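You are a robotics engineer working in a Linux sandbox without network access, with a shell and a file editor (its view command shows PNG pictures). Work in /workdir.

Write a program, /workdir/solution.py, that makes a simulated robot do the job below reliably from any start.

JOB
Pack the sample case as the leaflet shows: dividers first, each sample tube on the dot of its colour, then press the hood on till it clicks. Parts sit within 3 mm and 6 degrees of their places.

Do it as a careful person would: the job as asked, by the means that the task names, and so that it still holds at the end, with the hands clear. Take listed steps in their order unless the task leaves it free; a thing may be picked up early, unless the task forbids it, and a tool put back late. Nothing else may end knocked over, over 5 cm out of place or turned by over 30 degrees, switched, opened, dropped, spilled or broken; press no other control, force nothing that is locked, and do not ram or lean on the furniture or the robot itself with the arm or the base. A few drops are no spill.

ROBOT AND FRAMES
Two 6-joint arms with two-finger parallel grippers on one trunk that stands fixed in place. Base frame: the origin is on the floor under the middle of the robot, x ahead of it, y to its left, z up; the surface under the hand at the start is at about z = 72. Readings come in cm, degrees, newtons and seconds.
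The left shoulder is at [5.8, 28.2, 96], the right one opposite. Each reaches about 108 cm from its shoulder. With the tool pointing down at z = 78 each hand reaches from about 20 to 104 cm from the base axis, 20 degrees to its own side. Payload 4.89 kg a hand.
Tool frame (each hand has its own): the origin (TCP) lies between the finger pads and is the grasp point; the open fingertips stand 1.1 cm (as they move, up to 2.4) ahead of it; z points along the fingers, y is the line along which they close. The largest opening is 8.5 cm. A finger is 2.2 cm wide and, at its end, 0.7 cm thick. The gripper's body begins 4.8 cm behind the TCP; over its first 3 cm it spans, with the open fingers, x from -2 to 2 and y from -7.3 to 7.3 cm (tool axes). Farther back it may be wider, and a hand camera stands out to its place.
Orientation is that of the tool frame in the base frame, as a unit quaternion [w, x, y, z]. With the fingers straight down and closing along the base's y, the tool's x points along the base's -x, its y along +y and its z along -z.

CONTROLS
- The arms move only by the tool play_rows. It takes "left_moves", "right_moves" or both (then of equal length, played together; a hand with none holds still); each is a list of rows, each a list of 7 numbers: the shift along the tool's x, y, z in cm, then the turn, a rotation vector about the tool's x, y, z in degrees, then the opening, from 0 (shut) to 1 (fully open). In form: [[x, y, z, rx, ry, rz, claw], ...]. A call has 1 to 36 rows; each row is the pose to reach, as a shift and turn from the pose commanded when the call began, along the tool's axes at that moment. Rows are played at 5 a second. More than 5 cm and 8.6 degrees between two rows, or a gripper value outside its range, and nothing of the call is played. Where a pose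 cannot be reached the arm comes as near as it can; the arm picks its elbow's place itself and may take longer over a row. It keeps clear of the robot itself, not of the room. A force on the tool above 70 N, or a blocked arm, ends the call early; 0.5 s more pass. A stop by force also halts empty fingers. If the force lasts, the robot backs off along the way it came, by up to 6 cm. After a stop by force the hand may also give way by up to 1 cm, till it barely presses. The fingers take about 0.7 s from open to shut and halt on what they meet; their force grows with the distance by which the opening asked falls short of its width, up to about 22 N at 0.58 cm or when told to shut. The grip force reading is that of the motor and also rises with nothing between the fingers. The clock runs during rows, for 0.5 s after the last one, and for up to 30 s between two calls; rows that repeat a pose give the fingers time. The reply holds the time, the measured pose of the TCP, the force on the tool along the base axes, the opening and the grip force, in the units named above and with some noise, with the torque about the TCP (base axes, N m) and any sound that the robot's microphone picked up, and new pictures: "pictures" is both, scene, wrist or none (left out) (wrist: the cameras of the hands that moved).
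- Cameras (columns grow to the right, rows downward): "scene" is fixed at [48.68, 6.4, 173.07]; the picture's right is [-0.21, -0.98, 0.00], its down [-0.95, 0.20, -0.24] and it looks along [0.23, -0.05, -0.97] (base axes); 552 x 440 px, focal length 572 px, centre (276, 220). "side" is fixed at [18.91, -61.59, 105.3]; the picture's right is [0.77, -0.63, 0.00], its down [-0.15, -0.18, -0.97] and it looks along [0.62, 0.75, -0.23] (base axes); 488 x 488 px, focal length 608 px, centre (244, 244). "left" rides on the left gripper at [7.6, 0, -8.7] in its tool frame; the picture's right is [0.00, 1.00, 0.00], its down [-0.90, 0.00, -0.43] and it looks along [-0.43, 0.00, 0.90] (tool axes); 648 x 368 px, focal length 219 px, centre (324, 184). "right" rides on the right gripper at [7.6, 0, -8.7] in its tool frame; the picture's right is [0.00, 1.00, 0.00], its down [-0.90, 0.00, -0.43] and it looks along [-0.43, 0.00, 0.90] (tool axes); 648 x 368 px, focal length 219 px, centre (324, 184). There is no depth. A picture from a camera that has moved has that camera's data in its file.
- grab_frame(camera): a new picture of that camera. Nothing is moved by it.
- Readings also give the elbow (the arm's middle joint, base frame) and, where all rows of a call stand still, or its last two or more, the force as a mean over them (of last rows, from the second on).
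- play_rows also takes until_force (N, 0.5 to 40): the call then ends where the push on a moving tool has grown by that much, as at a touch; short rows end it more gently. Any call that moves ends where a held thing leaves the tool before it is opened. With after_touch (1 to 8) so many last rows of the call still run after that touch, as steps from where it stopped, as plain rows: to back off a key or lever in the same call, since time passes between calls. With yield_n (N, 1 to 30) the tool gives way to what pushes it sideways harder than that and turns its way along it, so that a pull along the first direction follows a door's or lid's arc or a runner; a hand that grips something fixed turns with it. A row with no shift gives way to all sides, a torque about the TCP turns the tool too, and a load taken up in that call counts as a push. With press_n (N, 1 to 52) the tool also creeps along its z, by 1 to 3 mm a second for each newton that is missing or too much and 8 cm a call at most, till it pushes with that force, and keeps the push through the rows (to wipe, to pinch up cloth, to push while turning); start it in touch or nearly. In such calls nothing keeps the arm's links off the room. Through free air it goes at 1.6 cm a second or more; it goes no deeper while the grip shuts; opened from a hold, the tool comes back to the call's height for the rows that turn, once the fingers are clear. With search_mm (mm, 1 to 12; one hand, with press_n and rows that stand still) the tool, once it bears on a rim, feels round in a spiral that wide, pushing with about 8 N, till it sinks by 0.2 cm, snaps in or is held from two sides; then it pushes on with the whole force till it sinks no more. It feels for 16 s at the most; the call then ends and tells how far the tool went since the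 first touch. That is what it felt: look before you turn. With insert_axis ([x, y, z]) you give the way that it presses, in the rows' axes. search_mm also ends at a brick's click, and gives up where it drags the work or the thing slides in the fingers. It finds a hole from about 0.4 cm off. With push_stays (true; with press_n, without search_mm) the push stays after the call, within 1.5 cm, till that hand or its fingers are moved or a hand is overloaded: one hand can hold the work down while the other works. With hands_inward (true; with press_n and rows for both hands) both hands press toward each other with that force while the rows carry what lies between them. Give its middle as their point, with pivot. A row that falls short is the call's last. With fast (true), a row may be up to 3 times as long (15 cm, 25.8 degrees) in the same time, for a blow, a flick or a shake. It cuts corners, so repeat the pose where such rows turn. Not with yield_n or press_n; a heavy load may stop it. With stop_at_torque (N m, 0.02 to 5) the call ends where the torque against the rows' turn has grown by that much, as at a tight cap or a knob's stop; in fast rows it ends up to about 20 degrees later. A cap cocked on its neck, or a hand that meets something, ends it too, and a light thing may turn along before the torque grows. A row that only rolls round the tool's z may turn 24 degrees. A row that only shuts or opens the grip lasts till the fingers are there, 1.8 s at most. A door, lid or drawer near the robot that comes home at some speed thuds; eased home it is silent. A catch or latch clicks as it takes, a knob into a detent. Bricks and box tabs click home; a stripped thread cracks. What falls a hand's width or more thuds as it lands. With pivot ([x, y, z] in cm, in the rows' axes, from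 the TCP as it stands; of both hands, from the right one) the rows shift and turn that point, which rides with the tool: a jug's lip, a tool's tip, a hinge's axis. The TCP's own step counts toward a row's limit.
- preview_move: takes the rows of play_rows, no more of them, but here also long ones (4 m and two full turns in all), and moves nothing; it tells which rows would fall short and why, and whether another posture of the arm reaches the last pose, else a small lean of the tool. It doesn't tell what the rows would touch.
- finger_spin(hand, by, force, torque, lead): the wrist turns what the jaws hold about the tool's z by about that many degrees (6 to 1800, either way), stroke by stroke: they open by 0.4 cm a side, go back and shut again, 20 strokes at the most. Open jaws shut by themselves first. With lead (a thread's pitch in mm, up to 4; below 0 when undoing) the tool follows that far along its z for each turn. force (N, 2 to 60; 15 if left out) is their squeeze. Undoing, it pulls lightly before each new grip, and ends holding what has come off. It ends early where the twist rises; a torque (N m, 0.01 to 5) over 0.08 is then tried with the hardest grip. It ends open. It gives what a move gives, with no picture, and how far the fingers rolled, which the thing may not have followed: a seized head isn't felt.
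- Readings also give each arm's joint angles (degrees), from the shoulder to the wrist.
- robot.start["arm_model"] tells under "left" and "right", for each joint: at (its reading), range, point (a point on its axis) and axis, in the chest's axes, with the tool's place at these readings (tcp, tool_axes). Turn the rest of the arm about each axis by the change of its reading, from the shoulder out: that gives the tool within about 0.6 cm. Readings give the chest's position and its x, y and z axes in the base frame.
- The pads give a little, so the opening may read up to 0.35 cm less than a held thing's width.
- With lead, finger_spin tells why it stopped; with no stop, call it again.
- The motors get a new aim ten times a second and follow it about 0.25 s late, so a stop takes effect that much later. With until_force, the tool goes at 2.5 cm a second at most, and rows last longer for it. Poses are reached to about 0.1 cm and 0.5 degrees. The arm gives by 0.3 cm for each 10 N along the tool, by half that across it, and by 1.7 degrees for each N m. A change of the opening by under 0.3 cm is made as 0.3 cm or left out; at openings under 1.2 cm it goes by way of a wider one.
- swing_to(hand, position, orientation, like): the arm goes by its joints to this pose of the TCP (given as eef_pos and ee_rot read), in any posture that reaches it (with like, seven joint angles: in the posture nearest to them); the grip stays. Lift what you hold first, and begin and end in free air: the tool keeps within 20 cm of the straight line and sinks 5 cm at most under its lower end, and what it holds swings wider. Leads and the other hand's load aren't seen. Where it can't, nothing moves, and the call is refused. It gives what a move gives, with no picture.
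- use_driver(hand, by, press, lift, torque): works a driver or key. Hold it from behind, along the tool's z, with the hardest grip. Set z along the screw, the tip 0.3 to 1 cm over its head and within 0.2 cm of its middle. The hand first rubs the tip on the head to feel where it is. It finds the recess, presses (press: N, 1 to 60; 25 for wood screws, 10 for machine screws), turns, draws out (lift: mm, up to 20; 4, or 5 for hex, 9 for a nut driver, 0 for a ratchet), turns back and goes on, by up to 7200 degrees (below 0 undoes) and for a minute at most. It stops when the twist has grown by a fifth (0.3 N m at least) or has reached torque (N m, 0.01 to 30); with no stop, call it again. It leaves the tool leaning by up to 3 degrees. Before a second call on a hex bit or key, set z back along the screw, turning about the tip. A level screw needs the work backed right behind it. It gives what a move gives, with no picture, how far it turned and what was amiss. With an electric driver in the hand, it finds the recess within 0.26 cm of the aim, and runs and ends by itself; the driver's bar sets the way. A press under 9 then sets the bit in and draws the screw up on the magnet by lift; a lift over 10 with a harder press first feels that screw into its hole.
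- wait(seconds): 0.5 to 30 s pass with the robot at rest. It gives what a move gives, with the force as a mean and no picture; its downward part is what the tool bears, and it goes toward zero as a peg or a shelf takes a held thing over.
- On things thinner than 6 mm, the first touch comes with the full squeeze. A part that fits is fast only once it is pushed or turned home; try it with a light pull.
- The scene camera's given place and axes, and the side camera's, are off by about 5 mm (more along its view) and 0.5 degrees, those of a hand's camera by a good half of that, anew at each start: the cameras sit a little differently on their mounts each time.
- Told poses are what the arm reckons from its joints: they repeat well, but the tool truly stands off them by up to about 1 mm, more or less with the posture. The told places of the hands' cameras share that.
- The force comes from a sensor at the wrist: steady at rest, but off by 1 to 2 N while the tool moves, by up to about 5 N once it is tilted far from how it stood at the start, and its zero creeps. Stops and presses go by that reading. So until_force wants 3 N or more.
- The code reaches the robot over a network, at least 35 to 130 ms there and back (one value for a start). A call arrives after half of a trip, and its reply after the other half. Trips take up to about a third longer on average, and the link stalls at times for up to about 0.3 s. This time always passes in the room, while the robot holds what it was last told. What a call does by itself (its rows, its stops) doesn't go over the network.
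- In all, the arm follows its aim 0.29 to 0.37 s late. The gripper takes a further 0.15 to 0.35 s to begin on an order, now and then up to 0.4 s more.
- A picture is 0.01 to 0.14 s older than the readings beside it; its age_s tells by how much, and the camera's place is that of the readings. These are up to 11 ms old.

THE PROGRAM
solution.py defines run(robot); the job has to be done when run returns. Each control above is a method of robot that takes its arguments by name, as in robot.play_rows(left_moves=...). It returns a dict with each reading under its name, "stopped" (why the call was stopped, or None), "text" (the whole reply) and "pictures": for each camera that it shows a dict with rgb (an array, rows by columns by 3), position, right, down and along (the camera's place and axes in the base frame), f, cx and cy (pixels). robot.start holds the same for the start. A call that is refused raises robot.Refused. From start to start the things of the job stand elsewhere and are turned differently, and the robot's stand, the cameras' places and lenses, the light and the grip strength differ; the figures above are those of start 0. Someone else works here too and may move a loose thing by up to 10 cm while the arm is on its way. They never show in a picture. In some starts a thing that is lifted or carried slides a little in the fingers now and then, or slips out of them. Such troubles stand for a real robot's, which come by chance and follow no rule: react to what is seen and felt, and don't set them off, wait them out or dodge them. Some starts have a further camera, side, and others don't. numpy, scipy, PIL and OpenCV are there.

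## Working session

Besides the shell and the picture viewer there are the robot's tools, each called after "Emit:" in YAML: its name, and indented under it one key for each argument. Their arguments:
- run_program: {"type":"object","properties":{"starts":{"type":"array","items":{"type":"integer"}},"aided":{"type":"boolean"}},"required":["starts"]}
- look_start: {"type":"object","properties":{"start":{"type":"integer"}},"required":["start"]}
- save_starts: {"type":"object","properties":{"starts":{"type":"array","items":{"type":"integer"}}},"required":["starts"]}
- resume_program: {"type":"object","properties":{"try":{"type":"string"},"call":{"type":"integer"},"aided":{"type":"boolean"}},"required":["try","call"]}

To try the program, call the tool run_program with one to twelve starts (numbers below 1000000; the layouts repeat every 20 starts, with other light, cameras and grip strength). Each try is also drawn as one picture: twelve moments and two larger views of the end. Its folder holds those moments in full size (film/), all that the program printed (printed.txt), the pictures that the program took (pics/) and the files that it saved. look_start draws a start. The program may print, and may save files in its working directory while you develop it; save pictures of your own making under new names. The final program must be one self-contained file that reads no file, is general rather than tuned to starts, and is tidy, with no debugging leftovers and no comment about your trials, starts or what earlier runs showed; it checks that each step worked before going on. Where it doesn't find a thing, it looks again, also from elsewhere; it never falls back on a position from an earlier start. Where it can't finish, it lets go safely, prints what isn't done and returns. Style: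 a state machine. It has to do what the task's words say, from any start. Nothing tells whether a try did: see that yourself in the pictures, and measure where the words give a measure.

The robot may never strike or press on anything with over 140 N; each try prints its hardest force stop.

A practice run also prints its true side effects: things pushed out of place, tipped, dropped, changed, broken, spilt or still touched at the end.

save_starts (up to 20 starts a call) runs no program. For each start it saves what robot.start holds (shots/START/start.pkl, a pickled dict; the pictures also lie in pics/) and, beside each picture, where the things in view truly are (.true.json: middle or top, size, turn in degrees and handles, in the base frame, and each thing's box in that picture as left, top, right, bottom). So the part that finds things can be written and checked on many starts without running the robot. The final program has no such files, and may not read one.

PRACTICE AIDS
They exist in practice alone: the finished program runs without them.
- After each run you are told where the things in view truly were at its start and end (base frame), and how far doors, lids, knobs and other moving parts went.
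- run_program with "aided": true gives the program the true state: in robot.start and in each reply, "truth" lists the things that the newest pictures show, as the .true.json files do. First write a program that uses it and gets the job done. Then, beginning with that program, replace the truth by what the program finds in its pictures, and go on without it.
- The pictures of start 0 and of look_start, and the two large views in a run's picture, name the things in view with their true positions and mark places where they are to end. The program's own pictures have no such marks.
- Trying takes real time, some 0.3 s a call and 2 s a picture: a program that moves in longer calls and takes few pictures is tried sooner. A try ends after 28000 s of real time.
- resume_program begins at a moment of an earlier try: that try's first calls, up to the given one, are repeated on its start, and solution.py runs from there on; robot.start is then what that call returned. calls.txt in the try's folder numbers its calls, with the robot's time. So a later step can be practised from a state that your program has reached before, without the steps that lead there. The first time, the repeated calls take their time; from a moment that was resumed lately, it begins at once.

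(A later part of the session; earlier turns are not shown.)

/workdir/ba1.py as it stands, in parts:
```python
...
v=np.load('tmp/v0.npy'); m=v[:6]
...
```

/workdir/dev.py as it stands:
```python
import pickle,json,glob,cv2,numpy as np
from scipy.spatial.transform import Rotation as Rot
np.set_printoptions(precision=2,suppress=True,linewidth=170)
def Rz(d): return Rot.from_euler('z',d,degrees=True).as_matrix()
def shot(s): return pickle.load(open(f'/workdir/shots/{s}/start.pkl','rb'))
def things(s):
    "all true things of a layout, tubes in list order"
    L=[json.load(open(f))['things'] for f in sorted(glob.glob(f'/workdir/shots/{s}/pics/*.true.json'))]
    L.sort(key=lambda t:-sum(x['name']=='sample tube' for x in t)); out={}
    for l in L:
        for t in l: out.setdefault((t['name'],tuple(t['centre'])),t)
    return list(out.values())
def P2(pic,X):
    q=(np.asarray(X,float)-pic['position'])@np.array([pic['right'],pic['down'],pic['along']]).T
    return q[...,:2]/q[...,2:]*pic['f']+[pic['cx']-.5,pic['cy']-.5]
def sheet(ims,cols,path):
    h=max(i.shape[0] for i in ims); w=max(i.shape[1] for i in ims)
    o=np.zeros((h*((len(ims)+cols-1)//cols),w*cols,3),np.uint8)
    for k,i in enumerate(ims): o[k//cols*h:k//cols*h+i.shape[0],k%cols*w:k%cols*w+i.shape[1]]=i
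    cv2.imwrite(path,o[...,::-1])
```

View /workdir/tmp/a.png

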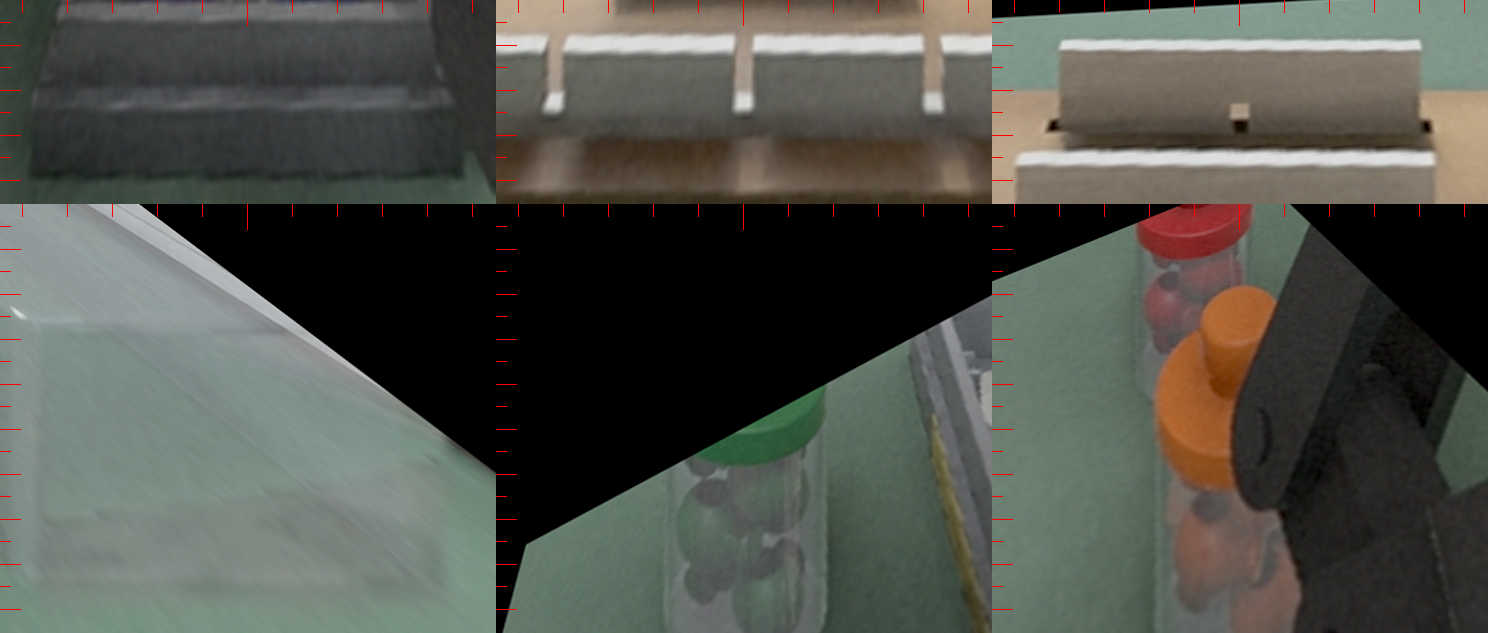

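```bash
cd /workdir; python3 - <<'E'
from dev import *
ims=[]
for s in [2,3,7,13,16]:
    f=glob.glob(f'runs/00[56]_start{s}/log.pkl')[0]; log=pickle.load(open(f,'rb'))
    k=[i for i,l in enumerate(log) if l['hand']=='right' and abs(l['gap']-1.2)<.1 and l['tag']=='over']
    if not k: continue
    for l in (log[k[0]-1],log[k[0]]): ims.append(cv2.resize(l['pic']['rgb'][:340,124:524],None,fx=1,fy=1))
print(len(ims)); sheet(ims[:8],4,'tmp/a.png')
E
```

```text
10
```

View /workdir/tmp/a.png

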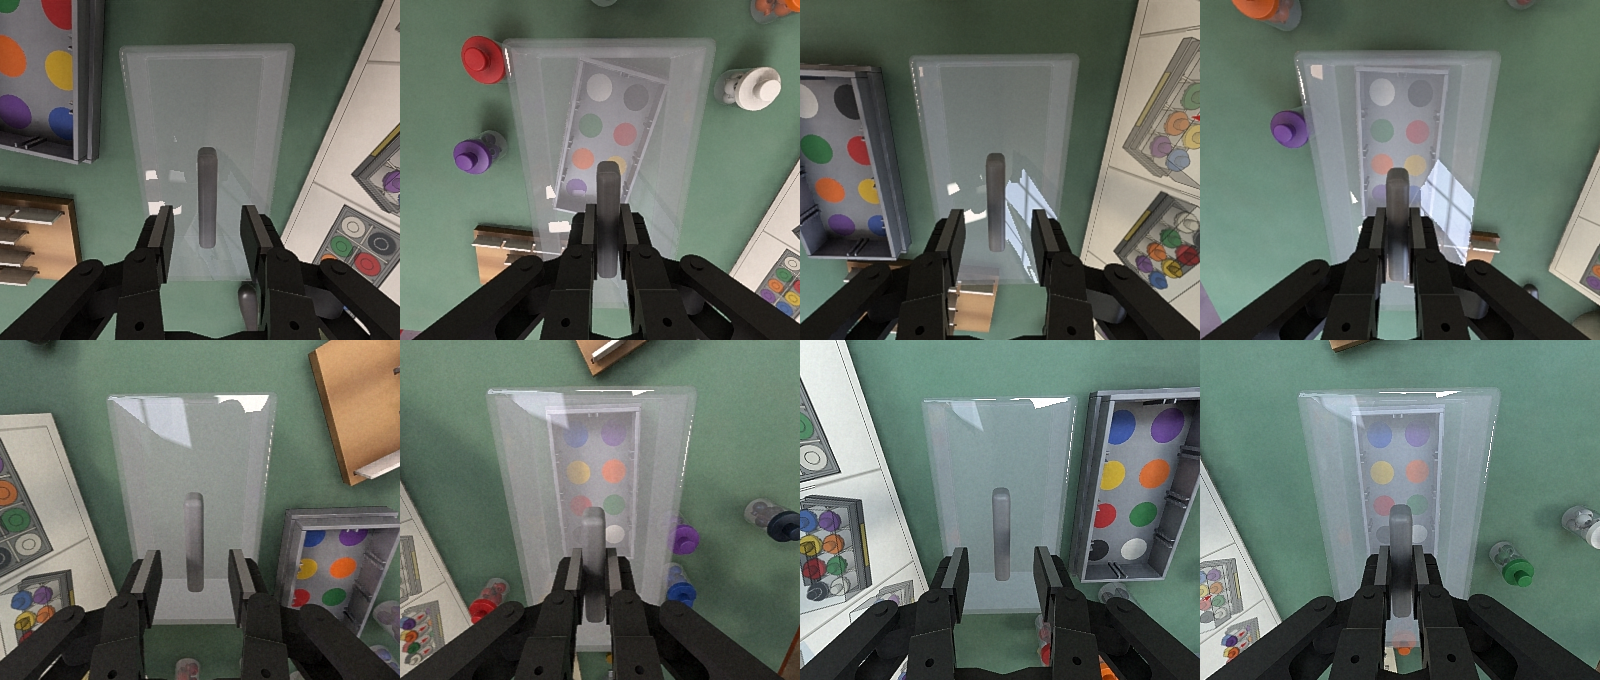

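```bash
cd /workdir && ls && cat dev.py && cat proto_core.py
```

```text
ba0.py
ba1.py
ba2.py
colstat.py
dev.py
lib0.py
pics
proto_core.py
proto_run.py
runs
shots
solution.py
start0
summ.py
tmp
import pickle,json,glob,cv2,numpy as np
from scipy.spatial.transform import Rotation as Rot
np.set_printoptions(precision=2,suppress=True,linewidth=170)
def Rz(d): return Rot.from_euler('z',d,degrees=True).as_matrix()
def shot(s): return pickle.load(open(f'/workdir/shots/{s}/start.pkl','rb'))
def things(s):
    "all true things of a layout, tubes in list order"
    L=[json.load(open(f))['things'] for f in sorted(glob.glob(f'/workdir/shots/{s}/pics/*.true.json'))]
    L.sort(key=lambda t:-sum(x['name']=='sample tube' for x in t)); out={}
    for l in L:
        for t in l: out.setdefault((t['name'],tuple(t['centre'])),t)
    return list(out.values())
def P2(pic,X):
    q=(np.asarray(X,float)-pic['position'])@np.array([pic['right'],pic['down'],pic['along']]).T
    return q[...,:2]/q[...,2:]*pic['f']+[pic['cx']-.5,pic['cy']-.5]
def sheet(ims,cols,path):
    h=max(i.shape[0] for i in ims); w=max(i.shape[1] for i in ims)
    o=np.zeros((h*((len(ims)+cols-1)//cols),w*cols,3),np.uint8)
    for k,i in enumerate(ims): o[k//cols*h:k//cols*h+i.shape[0],k%cols*w:k%cols*w+i.shape[1]]=i
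    cv2.imwrite(path,o[...,::-1])
import numpy as np, pickle, cv2
from scipy.optimize import least_squares
from scipy.ndimage import map_coordinates, gaussian_filter1d
from scipy.spatial.transform import Rotation as Rot
np.set_printoptions(precision=3,suppress=True,linewidth=160)
def qR(q): return Rot.from_quat([q[1],q[2],q[3],q[0]]).as_matrix()
def Rz(d): return Rot.from_euler('z',d,degrees=True).as_matrix()
DOWN=np.diag([-1.,1.,-1.])
def down(yaw,pitch=0,roll=0): return Rz(yaw)@DOWN@Rot.from_euler('y',pitch,degrees=True).as_matrix()@Rot.from_euler('x',roll,degrees=True).as_matrix()
def wrap(a,p=360): return (a+p/2)%p-p/2
LOG=[]
class Arm:
    def __init__(s,robot,name):
        s.r=robot;s.n=name;s.last=robot.start;s.open=min(1,robot.start[name+'_finger_gap']/8.5); s.m=np.zeros(6)
    p=property(lambda s:np.array(s.last[s.n+'_eef_pos'],float))
    R=property(lambda s:qR(s.last[s.n+'_ee_rot']))
    F=property(lambda s:np.array(s.last[s.n+'_contact_force'],float))
    T=property(lambda s:np.array(s.last[s.n+'_ft_torque'],float))
    gap=property(lambda s:s.last[s.n+'_finger_gap'])
    def note(s):
        extra=[l for l in s.last['text'].split('\n') if not l.startswith(('time','left_','right_','chest','right joints','left joints'))]
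        if extra or s.last['stopped']: print('      !',s.last['stopped'],extra)
    def play(s,rows,**k):
        s.last=s.r.play_rows(**{s.n+'_moves':[[float(x) for x in r] for r in rows]},**k); s.note()
        return s.last
    def go(s,p=None,R=None,o=None,step=4.,hold=1,**k):
        if o is not None: s.open=o/8.5
        d=np.zeros(3) if p is None else s.R.T@(np.array(p,float)-s.p)
        rv=np.zeros(3) if R is None else Rot.from_matrix(s.R.T@R).as_rotvec(degrees=True)
        n=int(max(1,np.ceil(np.linalg.norm(d)/step),np.ceil(np.linalg.norm(rv)/8.)))
        rows=[[*(d*i/n),*(rv*i/n),s.open] for i in range(1,n+1)]
        rows+=[rows[-1]]*hold
        return s.play(rows[:36],**k)
    def look(s,tag,p=None,R=None,o=None):
        r=s.go(p,R,o,hold=3,pictures='wrist')
        l=dict(tag=tag,hand=s.n,pic=r['pictures'][s.n],p=s.p,R=s.R,gap=s.gap,truth=r.get('truth'),arm=s.n,t=r['time'])
        LOG.append(l); return l
    def say(s,tag): print(f'{tag:14s} t={s.last["time"]:.1f} p',s.p,'gap',s.gap,'F',s.F,'T',s.T,'grip',s.last[s.n+'_grip_force'])
def cam(l,m):
    pic=l['pic']; Rc=np.array([pic['right'],pic['down'],pic['along']]).T
    return pic['position']+Rc@m[:3], Rc@Rot.from_rotvec(m[3:6]).as_matrix()
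def proj(l,m,X):
    c,R=cam(l,m); q=(X-c)@R; pic=l['pic']
    return q[...,:2]/q[...,2:]*pic['f']+[pic['cx']-.5,pic['cy']-.5]
def edges(l,m,P,D,rng,pol=0):
    img=l['pic']['rgb'].astype(float)
    U=proj(l,m,P); T=proj(l,m,P+.01*D)-U; T/=np.linalg.norm(T,axis=1,keepdims=True); N=np.c_[-T[:,1],T[:,0]]
    s=np.arange(-rng-1,rng+1.01,.25); Q=U[:,None]+s[None,:,None]*N[:,None]
    pr=np.stack([map_coordinates(img[...,c],[Q[...,1],Q[...,0]],order=1) for c in range(3)],-1)
    g=gaussian_filter1d(pr,3,axis=1,order=1)
    G=np.linalg.norm(g,axis=2) if not pol else -g.sum(2)/1.7
    k=G[:,4:-4].argmax(1)+4; a=np.arange(len(k)); d=.5*(G[a,k-1]-G[a,k+1])/(G[a,k-1]-2*G[a,k]+G[a,k+1]-1e-9)
    return U+N*(s[k]+.25*np.clip(d,-1,1))[:,None],N,(G[a,k]>1.5)&(U>3).all(1)&(U<[645,365]).all(1)
th=np.arange(32)*np.pi/16
def rect(z,a,b,n=20):
    t=np.linspace(-.9,.9,n); o=np.ones(n)
    P=np.vstack([np.c_[t*a,o*b,o*z],np.c_[t*a,-o*b,o*z],np.c_[o*a,t*b,o*z],np.c_[-o*a,t*b,o*z]])
    return P,np.repeat([[1.,0,0],[-1,0,0],[0,-1,0],[0,1,0]],n,0)
def circ(x,y,z,r): return np.c_[x+r*np.cos(th),y+r*np.sin(th),z+0*th],np.c_[np.sin(th),-np.cos(th),0*th]
def cat(*ms): return np.vstack([m[0] for m in ms]),np.vstack([m[1] for m in ms])
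DOTS=cat(*[circ((i-1.5)*4.2,(j-.5)*4.2,.53,1.385) for i in range(4) for j in range(2)])
RIM=rect(3.1,8.64,4.44,30)
def place(M,g): return M[0]@Rz(g[2]).T+[g[0],g[1],72+(g[3] if len(g)>3 else 0)],M[1]@Rz(g[2]).T
def fit(M,g,views,m,rngs=(4,3,2,1.5),pol=0):
    g=np.array(g,float); g0=g.copy()
    for rng in rngs:
        obs=[(l,)+edges(l,m,*place(M,g),rng,pol) for l in views]
        f=lambda g:np.concatenate([((proj(l,m,place(M,g)[0])-E)*N).sum(1)[ok] for l,E,N,ok in obs]+[(g-g0)*.1])
        o=least_squares(f,g,loss='cauchy',f_scale=.4); g=o.x
    return g
def calibrate(A,g):
    views=[]; b=20 if A.n=='right' else -20
    for yaw,z,pit in [(b,88,0),(b-70,82,0),(b+70,82,0),(b,81,22)]:
        R=down(yaw,pit); views.append(A.look('cal',np.r_[g[:2],z]-(R@[1,0,0])*[1,1,0]*(0 if pit==0 else 1),R,8.5))
        g=truth(views[-1],'sample case',g)
    v=np.r_[A.m,g[:3],0]
    for it,rng in enumerate([9,6,4,3,2]):
        M=DOTS if it<3 else cat(DOTS,RIM)
        obs=[(l,)+edges(l,v[:6],*place(M,v[6:]),rng) for l in views]
        f=lambda v:np.concatenate([((proj(l,v[:6],place(M,v[6:])[0])-E)*N).sum(1)[ok] for l,E,N,ok in obs]+[v[:3]/.5,v[3:6]/.01])
        o=least_squares(f,v,loss='cauchy',f_scale=1. if it<2 else .3,x_scale='jac'); v=o.x
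    print('calib',A.n,v,np.median(abs(o.fun))); A.m=v[:6]; return v[6:9]
def truth(l,name,near=None):
    T=l['truth']; T=T['things'] if isinstance(T,dict) else T
    c=[np.r_[t['centre'][:2],t['yaw']] for t in T if t['name']==name]
    if near is None: return c
    return min(c,key=lambda g:np.linalg.norm(g[:2]-near[:2])) if c else near
def tshow(l,name,near):
    T=l['truth']; T=T['things'] if isinstance(T,dict) else T
    c=[t for t in T if t['name']==name]
    if not c: print('     truth none'); return
    t=min(c,key=lambda t:np.linalg.norm(np.array(t['centre'][:2])-near[:2]))
    print('     truth',name,t['centre'],'yaw',t['yaw'],'tilt',t['tilt'],t['foot_top_z'],'rel tool',l['R'].T@(t['centre']-l['p']))
```

```bash
cd /workdir && cat proto_run.py && cat solution.py | tail -120 && ls runs
```

```text
def fine(A,p,R):
    for i in range(3):
        e=np.linalg.norm(A.p-p); a=np.degrees(Rot.from_matrix(A.R.T@R).magnitude())
        if e<.02 and a<.15: break
        A.go(p,R,hold=2)
    print('     fine',i,A.p-p,a)
def run(robot):
    try: job(robot)
    finally: pickle.dump(LOG,open('log.pkl','wb'))
def job(robot):
    A=Arm(robot,'right'); L=Arm(robot,'left'); S=robot.start
    L.go([50,50,102],down(0)); A.last=L.last
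    case=truth(S,'sample case')[0]; divs=[('long divider',truth(S,'long divider')[0],8.2,0,0)]+[('short divider',g,4,2.05,x) for g,x in zip(truth(S,'short divider')[::-1],(0,-4.2,4.2))]
    tubes=truth(S,'sample tube'); hood=truth(S,'case hood')[0]
    case=calibrate(A,case)
    for name,g,half,off,cx in divs:
        yaw=wrap(g[2],180)
        l=A.look('div',np.r_[g[:2],84],down(yaw),2.); g=truth(l,name,g); yaw=wrap(g[2],180)
        l=A.look('div',np.r_[g[:2],79]+Rz(yaw)@[off,0,0],down(yaw),1.8); g=truth(l,name,g)
        g=fit(rect(3,half,.15),g,[l],A.m,pol=1); print(name,g); yaw=wrap(g[2],180)
        P=np.r_[g[:2],76.2]+Rz(yaw)@[off,0,0]
        A.go(P,down(yaw),step=1); fine(A,P,down(yaw)); A.go(o=0,hold=3); A.say('gripped')
        l=A.look('held',P+[0,0,2],step=1) if 0 else A.look('held',P+[0,0,2]); A.say('lifted'); tshow(l,name,A.p)
        A.go(P+[0,0,8])
        cy=wrap(case[2]+(90 if off else 0)-15,180)+15
        tgt=lambda z:np.r_[case[:2],z]+Rz(case[2])@[cx,0,0]+Rz(cy)@[off,0,0]
        l=A.look('over',tgt(84.2),down(cy)); A.say('over'); tshow(l,name,A.p); tc=truth(l,'sample case',case)
        if np.linalg.norm(tc[:2]-case[:2])>.2: case=tc
        cy=wrap(case[2]+(90 if off else 0)-cy,180)+cy
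        l=A.look('over2',tgt(79.3),down(cy)); tshow(l,name,A.p)
        case=fit(cat(DOTS,RIM),case,[l],A.m); print('case',case); cy=wrap(case[2]+(90 if off else 0)-cy,180)+cy
        fine(A,tgt(79.3),down(cy))
        A.go(tgt(76.0),step=.5,until_force=4); A.say('down')
        if A.p[2]>76.4:
            A.play([[0,0,0,0,0,0,0]]*4,press_n=10,search_mm=3); A.say('search')
        l=A.look('in'); tshow(l,name,A.p)
        A.go(o=1.5,hold=2); l=A.look('out',A.p+[0,0,7]); tshow(l,name,A.p); case=fit(cat(DOTS,RIM),case,[l],A.m); print('case',case)
    A.go([45,-35,98],down(0)); L.last=A.last
    case=calibrate(L,case)
    cells=[(i-1.5,.5) for i in range(4)]+[(i-1.5,-.5) for i in range(4)]
    for g,c in zip(tubes,cells):
        b=np.degrees(np.arctan2(g[1]-42,g[0]-6))+8; r=np.hypot(g[1]-42,g[0]-6); lean=-max(0,(r-86)*2.5)
        R=down(b,lean); tip=R@[0,0,2.3]
        l=L.look('tube',np.r_[g[:2],84]-tip,R,3.5); g=truth(l,'sample tube',g)
        l=L.look('tube',np.r_[g[:2],80]-tip,R,3.5); g=truth(l,'sample tube',g)
        g=fit(cat(circ(0,0,6.55,.8),circ(0,0,5.15,1.8)),g,[l],L.m)
        z=77.35+1.1*np.sin(np.radians(-lean))
        L.go(np.r_[g[:2],z]-tip,R,step=1); L.go(o=0,hold=3); L.say('gripped')
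        l=L.look('held',L.p+[0,0,2]); tshow(l,'sample tube',L.p); L.go(L.p+[0,0,7])
        tgt=lambda dz:np.r_[case[:2],z+dz]+Rz(case[2])@[c[0]*4.2,c[1]*4.2,0]-tip
        l=L.look('over',tgt(9),R); L.say('over'); tshow(l,'sample tube',L.p); tc=truth(l,'sample case',case)
        if np.linalg.norm(tc[:2]-case[:2])>.2: case=tc
        L.go(tgt(3.6),R); fine(L,tgt(3.6),R); L.go(tgt(.3),step=.5,until_force=4); L.say('down')
        L.go(o=3,hold=2); l=L.look('out',L.p+[0,0,6]); tshow(l,'sample tube',L.p); tshow(l,'sample case',L.p)
    case=fit(RIM,truth(l,'sample case',case),[l],L.m); print('case',case)
    L.go([50,50,100],down(0)); A.last=L.last
    A.go(np.r_[case[:2],92],down(15))
    hy=wrap(hood[2]+90,180); r=np.hypot(hood[1]+42,hood[0]-6); lean=-max(0,(r-85)*2.5)
    l=A.look('hood',np.r_[hood[:2],88]-down(hy,lean)@[0,0,1.6],down(hy,lean),8.5); hood=truth(l,'case hood',hood); hy=wrap(hood[2]+90,180)
    l=A.look('hood',np.r_[hood[:2],82]-down(hy,lean)@[0,0,1.6],down(hy,lean),8.5); hood=truth(l,'case hood',hood); hy=wrap(hood[2]+90,180)
    R=down(hy,lean); z=78.5+1.1*np.sin(np.radians(-lean))
    A.go(np.r_[hood[:2],z]-R@[0,0,1.9],R,7.2,step=1,until_force=5); A.go(o=0,hold=3); A.say('gripped')
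    l=A.look('held',A.p+[0,0,2]); tshow(l,'case hood',A.p); A.go(A.p+[0,0,7])
    cy=wrap(case[2]+90-15,180)+15; R=down(cy,lean); tgt=lambda dz:np.r_[case[:2],z+dz]-R@[0,0,1.9]
    l=A.look('over',tgt(9),R); A.say('over'); tshow(l,'case hood',A.p); tshow(l,'sample case',A.p)
    l=A.look('over',tgt(3.8),R); fine(A,tgt(3.8),R); A.go(tgt(0),step=.5,until_force=4); A.say('down'); l=A.look('in'); tshow(l,'case hood',A.p)
    if A.p[2]>tgt(2.8)[2]:
        A.play([[0,0,0,0,0,0,0]]*4,press_n=10,search_mm=3,insert_axis=list(A.R.T@[0,0,-1])); A.say('search')
    for f in (10,20,30,40):
        A.play([[0,0,0,0,0,0,0]]*6,press_n=f,insert_axis=list(A.R.T@[0,0,-1])); A.say(f'press{f}')
        if 'click' in A.last['text']: break
    A.go(o=8,hold=2); l=A.look('out',A.p+[0,0,7]); tshow(l,'case hood',A.p); tshow(l,'sample case',A.p)
    A.go([45,-35,98],down(0))
def wrap(a,p=360): return (a+p/2)%p-p/2
LOG=[]
class Arm:
    def __init__(s,robot,name):
        s.r=robot;s.n=name;s.last=robot.start;s.open=min(1,robot.start[name+'_finger_gap']/8.5); s.m=np.zeros(6)
    p=property(lambda s:np.array(s.last[s.n+'_eef_pos'],float))
    R=property(lambda s:qR(s.last[s.n+'_ee_rot']))
    F=property(lambda s:np.array(s.last[s.n+'_contact_force'],float))
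    T=property(lambda s:np.array(s.last[s.n+'_ft_torque'],float))
    gap=property(lambda s:s.last[s.n+'_finger_gap'])
    def note(s):
        extra=[l for l in s.last['text'].split('\n') if not l.startswith(('time','left_','right_','chest','right joints','left joints'))]
        if extra or s.last['stopped']: print('      !',s.last['stopped'],extra)
    def play(s,rows,**k):
        s.last=s.r.play_rows(**{s.n+'_moves':[[float(x) for x in r] for r in rows]},**k); s.note()
        return s.last
    def go(s,p=None,R=None,o=None,step=4.,hold=1,**k):
        if o is not None: s.open=o/8.5
        d=np.zeros(3) if p is None else s.R.T@(np.array(p,float)-s.p)
        rv=np.zeros(3) if R is None else Rot.from_matrix(s.R.T@R).as_rotvec(degrees=True)
        n=int(max(1,np.ceil(np.linalg.norm(d)/step),np.ceil(np.linalg.norm(rv)/8.)))
        rows=[[*(d*i/n),*(rv*i/n),s.open] for i in range(1,n+1)]
        rows+=[rows[-1]]*hold
        return s.play(rows[:36],**k)
    def look(s,tag,p=None,R=None,o=None):
        r=s.go(p,R,o,hold=3,pictures='wrist')
        l=dict(tag=tag,hand=s.n,pic=r['pictures'][s.n],p=s.p,R=s.R,gap=s.gap,truth=r.get('truth'),arm=s.n,t=r['time'])
        LOG.append(l); return l
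    def say(s,tag): print(f'{tag:14s} t={s.last["time"]:.1f} p',s.p,'gap',s.gap,'F',s.F,'T',s.T,'grip',s.last[s.n+'_grip_force'])
def cam(l,m):
    pic=l['pic']; Rc=np.array([pic['right'],pic['down'],pic['along']]).T
    return pic['position']+Rc@m[:3], Rc@Rot.from_rotvec(m[3:6]).as_matrix()
def proj(l,m,X):
    c,R=cam(l,m); q=(X-c)@R; pic=l['pic']
    return q[...,:2]/q[...,2:]*pic['f']+[pic['cx']-.5,pic['cy']-.5]
def edges(l,m,P,D,rng,pol=0):
    img=l['pic']['rgb'].astype(float)
    U=proj(l,m,P); T=proj(l,m,P+.01*D)-U; T/=np.linalg.norm(T,axis=1,keepdims=True); N=np.c_[-T[:,1],T[:,0]]
    s=np.arange(-rng-1,rng+1.01,.25); Q=U[:,None]+s[None,:,None]*N[:,None]
    pr=np.stack([map_coordinates(img[...,c],[Q[...,1],Q[...,0]],order=1) for c in range(3)],-1)
    g=gaussian_filter1d(pr,3,axis=1,order=1)
    G=np.linalg.norm(g,axis=2) if not pol else -g.sum(2)/1.7
    k=G[:,4:-4].argmax(1)+4; a=np.arange(len(k)); d=.5*(G[a,k-1]-G[a,k+1])/(G[a,k-1]-2*G[a,k]+G[a,k+1]-1e-9)
    return U+N*(s[k]+.25*np.clip(d,-1,1))[:,None],N,(G[a,k]>1.5)&(U>3).all(1)&(U<[645,365]).all(1)
th=np.arange(32)*np.pi/16
def rect(z,a,b,n=20):
    t=np.linspace(-.9,.9,n); o=np.ones(n)
    P=np.vstack([np.c_[t*a,o*b,o*z],np.c_[t*a,-o*b,o*z],np.c_[o*a,t*b,o*z],np.c_[-o*a,t*b,o*z]])
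    return P,np.repeat([[1.,0,0],[-1,0,0],[0,-1,0],[0,1,0]],n,0)
def circ(x,y,z,r): return np.c_[x+r*np.cos(th),y+r*np.sin(th),z+0*th],np.c_[np.sin(th),-np.cos(th),0*th]
def cat(*ms): return np.vstack([m[0] for m in ms]),np.vstack([m[1] for m in ms])
DOTS=cat(*[circ((i-1.5)*4.2,(j-.5)*4.2,.53,1.385) for i in range(4) for j in range(2)])
RIM=rect(3.1,8.64,4.44,30)
def place(M,g): return M[0]@Rz(g[2]).T+[g[0],g[1],72+(g[3] if len(g)>3 else 0)],M[1]@Rz(g[2]).T
def fit(M,g,views,m,rngs=(4,3,2,1.5),pol=0):
    g=np.array(g,float); g0=g.copy()
    for rng in rngs:
        obs=[(l,)+edges(l,m,*place(M,g),rng,pol) for l in views]
        f=lambda g:np.concatenate([((proj(l,m,place(M,g)[0])-E)*N).sum(1)[ok] for l,E,N,ok in obs]+[(g-g0)*.1])
        o=least_squares(f,g,loss='cauchy',f_scale=.4); g=o.x
    return g
def calibrate(A,g):
    views=[]; b=20 if A.n=='right' else -20
    for yaw,z,pit in [(b,88,0),(b-70,82,0),(b+70,82,0),(b,81,22)]:
        R=down(yaw,pit); views.append(A.look('cal',np.r_[g[:2],z]-(R@[1,0,0])*[1,1,0]*(0 if pit==0 else 1),R,8.5))
        g=truth(views[-1],'sample case',g)
    v=np.r_[A.m,g[:3],0]
    for it,rng in enumerate([9,6,4,3,2]):
        M=DOTS if it<3 else cat(DOTS,RIM)
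        obs=[(l,)+edges(l,v[:6],*place(M,v[6:]),rng) for l in views]
        f=lambda v:np.concatenate([((proj(l,v[:6],place(M,v[6:])[0])-E)*N).sum(1)[ok] for l,E,N,ok in obs]+[v[:3]/.5,v[3:6]/.01])
        o=least_squares(f,v,loss='cauchy',f_scale=1. if it<2 else .3,x_scale='jac'); v=o.x
    print('calib',A.n,v,np.median(abs(o.fun))); A.m=v[:6]; return v[6:9]
def truth(l,name,near=None):
    T=l['truth']; T=T['things'] if isinstance(T,dict) else T
    c=[np.r_[t['centre'][:2],t['yaw']] for t in T if t['name']==name]
    if near is None: return c
    return min(c,key=lambda g:np.linalg.norm(g[:2]-near[:2])) if c else near
def tshow(l,name,near):
    T=l['truth']; T=T['things'] if isinstance(T,dict) else T
    c=[t for t in T if t['name']==name]
    if not c: print('     truth none'); return
    t=min(c,key=lambda t:np.linalg.norm(np.array(t['centre'][:2])-near[:2]))
    print('     truth',name,t['centre'],'yaw',t['yaw'],'tilt',t['tilt'],t['foot_top_z'],'rel tool',l['R'].T@(t['centre']-l['p']))
def run(robot):
    try: job(robot)
    finally: pickle.dump(LOG,open('log.pkl','wb'))
def near(l,name):
    T=l['truth']; T=T['things'] if isinstance(T,dict) else T
    c=[t for t in T if t['name']==name]
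    return min(c,key=lambda t:np.linalg.norm((np.array(t['centre'])-l['p'])[:2])) if c else None
Arm.note=lambda s:None
def cycle(A,name,g,R,z,o,case,off,nom,k):
    tip=R@[0,0,2.3]
    l=A.look('near',np.r_[g[:2],82]-tip,R,o); g1=truth(l,name,g)
    if np.linalg.norm(g1[:2]-g[:2])>.3: print('MOVED',k,name); return
    P=np.r_[g[:2],z]-tip-R@[off,0,0]
    A.go(P,R,step=1); A.go(o=0,hold=3); t0=A.last['time']; g0=A.gap
    for tag,q,step in [('lift',P+[0,0,9],1),('carry',np.r_[case[:2],P[2]+9],3),('return',P+[0,0,9],3),('lower',P+[0,0,1.5],2)]:
        if tag=='return':
            l=A.look('over'); t=near(l,name); d=l['R'].T@(t['centre']-l['p'])
            if abs(d[2]-nom)>.17 or t['tilt']>1: print('SLID',k,name,np.round(d-[off,0,nom],1),'tilt',t['tilt'])
        A.go(q,step=step)
        if A.gap<.1 or A.last['stopped']:
            print('LOST',k,name,tag,'dt',round(A.last['time']-t0,1),'hand',A.p-P,A.last['stopped'][:50] if A.last['stopped'] else None)
            l=A.look('lost',A.p+[0,0,3],o=8.5); t=near(l,name); print('   now',t['centre'],t['tilt'],t['foot_top_z'],'from',g); return
    A.go(P+[0,0,.05],step=.5); A.go(o=o,hold=2); A.go(P+[0,0,9])
def job(robot):
    A=Arm(robot,'right'); L=Arm(robot,'left'); S=robot.start
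    L.go([50,50,102],down(0)); A.last=L.last
    case=truth(S,'sample case')[0]; k=0
    for name,off in [('long divider',0),('short divider',2.05)]:
        for g in truth(S,name): k+=1; cycle(A,name,g,down(wrap(g[2],180)),73.45,1.8,case,off,2.0,k)
    A.go([45,-35,98],down(0)); L.last=A.last
    for g in truth(S,'sample tube'):
        b=np.degrees(np.arctan2(g[1]-42,g[0]-6))+8; r=np.hypot(g[1]-42,g[0]-6); lean=-max(0,(r-86)*2.5); k+=1
        cycle(L,'sample tube',g,down(b,lean),77.35+1.1*np.sin(np.radians(-lean)),3.5,case,0,4.35,k) if lean>-5 else None
    L.go([50,50,102],down(0)); A.last=L.last
    for g in truth(S,'case hood'):
        if np.hypot(g[1]+42,g[0]-6)<88: cycle(A,'case hood',g,down(wrap(g[2],180)),78.5,4,case,0,4.7,13)
002_start0
003_start0
004_start1
005_start1
005_start2
005_start3
005_start4
005_start5
005_start7
006_start1
006_start10
006_start11
006_start12
006_start13
006_start14
006_start15
006_start16
006_start17
006_start19
006_start5
006_start8
```

```bash
cd /workdir && python -c "
from dev import *
s=shot(0); print(s.keys()); print({k:(v['rgb'].shape, list(v.keys())) for k,v in s['pictures'].items()})
print(s['arm_model'])
ims=[cv2.resize(s['pictures'][k]['rgb'],None,fx=1.3,fy=1.3) for k in ['scene','left','right']]
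L=pickle.load(open('runs/003_start0/log.pkl','rb'))
print(len(L),[ (i,l['tag']) for i,l in enumerate(L)])
ims.append(cv2.resize(L[1]['pic']['rgb'],None,fx=1.3,fy=1.3))
sheet(ims,2,'tmp/a.png')
"
```

```text
dict_keys(['stopped', 'text', 'time', 'left_eef_pos', 'left_ee_rot', 'left_contact_force', 'left_ft_torque', 'left_finger_gap', 'left_grip_force', 'left_joint angles', 'left_elbow', 'right_eef_pos', 'right_ee_rot', 'right_contact_force', 'right_ft_torque', 'right_finger_gap', 'right_grip_force', 'right_joint angles', 'right_elbow', 'chest position', 'chest axes', 'pictures', 'arm_model'])
{'scene': ((440, 552, 3), ['position', 'right', 'down', 'along', 'f', 'cx', 'cy', 'age_s', 'rgb']), 'right': ((368, 648, 3), ['position', 'right', 'down', 'along', 'f', 'cx', 'cy', 'age_s', 'rgb']), 'left': ((368, 648, 3), ['position', 'right', 'down', 'along', 'f', 'cx', 'cy', 'age_s', 'rgb']), 'side': ((488, 488, 3), ['position', 'right', 'down', 'along', 'f', 'cx', 'cy', 'age_s', 'rgb'])}
{'left': {'at': [0.79, 9.45, 0.0, 98.48, 107.98, 89.97, 0.79], 'range': [[-170.0, 170.0], [-95.0, 112.0], [0.0, 0.0], [2.0, 164.0], [-66.0, 273.0], [-170.0, 170.0], [-175.0, 175.0]], 'point': [[6.0, 42.0, 0.0], [5.81, 28.2, 0.0], [5.81, 28.2, 0.0], [12.97, 41.2, 41.92], [50.26, 40.69, 29.85], [50.09, 27.99, 29.85], [60.09, 27.84, 19.86]], 'axis': [[0.0, 0.0, -1.0], [0.0139, 0.9999, 0.0], [0.0, 0.0, 0.0], [0.0139, 0.9999, 0.0], [-0.0139, -0.9999, 0.0], [0.9999, -0.0139, 0.0007], [-0.0007, 0.0005, 1.0]], 'slides': [False, False, False, False, False, False, False], 'tcp': [60.1, 27.84, 5.65], 'tool_axes': [[-1.0, 0.0001, -0.0007], [0.0001, 1.0, -0.0005], [0.0007, -0.0005, -1.0]]}, 'right': {'at': [9.11, 21.6, 0.0, 81.41, 103.1, 90.03, 9.13], 'range': [[-170.0, 170.0], [-95.0, 112.0], [0.0, 0.0], [2.0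, 164.0], [-66.0, 273.0], [-170.0, 170.0], [-175.0, 175.0]], 'point': [[6.0, -42.0, 0.0], [3.81, -28.37, 0.0], [3.81, -28.37, 0.0], [21.34, -38.83, 39.52], [59.05, -32.78, 30.69], [57.04, -20.24, 30.69], [66.93, -18.66, 20.71]], 'axis': [[0.0, 0.0, 1.0], [-0.1584, 0.9874, 0.0], [0.0, 0.0, 0.0], [-0.1584, 0.9874, 0.0], [0.1584, -0.9874, 0.0], [-0.9874, -0.1584, -0.0017], [0.0018, -0.0003, -1.0]], 'slides': [False, False, False, False, False, False, False], 'tcp': [66.95, -18.66, 6.51], 'tool_axes': [[-1.0, 0.0002, -0.0018], [0.0002, 1.0, -0.0003], [0.0018, -0.0003, -1.0]]}}
83 [(0, 'cal'), (1, 'cal'), (2, 'cal'), (3, 'cal'), (4, 'div'), (5, 'div'), (6, 'held'), (7, 'over'), (8, 'over2'), (9, 'in'), (10, 'out'), (11, 'div'), (12, 'div'), (13, 'held'), (14, 'over'), (15, 'over2'), (16, 'in'), (17, 'out'), (18, 'div'), (19, 'div'), (20, 'held'), (21, 'over'), (22, 'over2'), (23, 'in'), (24, 'out'), (25, 'div'), (26, 'div'), (27, 'held'), (28, 'over'), (29, 'over2'), (30, 'in'), (31, 'out'), (32, 'cal'), (33, 'cal'), (34, 'cal'), (35, 'cal'), (36, 'tube'), (37, 'tube'), (38, 'held'), (39, 'over'), (40, 'out'), (41, 'tube'), (42, 'tube'), (43, 'held'), (44, 'over'), (45, 'out'), (46, 'tube'), (47, 'tube'), (48, 'held'), (49, 'over'), (50, 'out'), (51, 'tube'), (52, 'tube'), (53, 'held'), (54, 'over'), (55, 'out'), (56, 'tube'), (57, 'tube'), (58, 'held'), (59, 'over'), (60, 'out'), (61, 'tube'), (62, 'tube'), (63, 'held'), (64, 'over'), (65, 'out'), (66, 'tube'), (67, 'tube'), (68, 'held'), (69, 'over'), (70, 'out'), (71, 'tube'), (72, 'tube'), (73, 'held'), (74, 'over'), (75, 'out'), (76, 'hood'), (77, 'hood'), (78, 'held'), (79, 'over'), (80, 'over'), (81, 'in'), (82, 'out')]
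```

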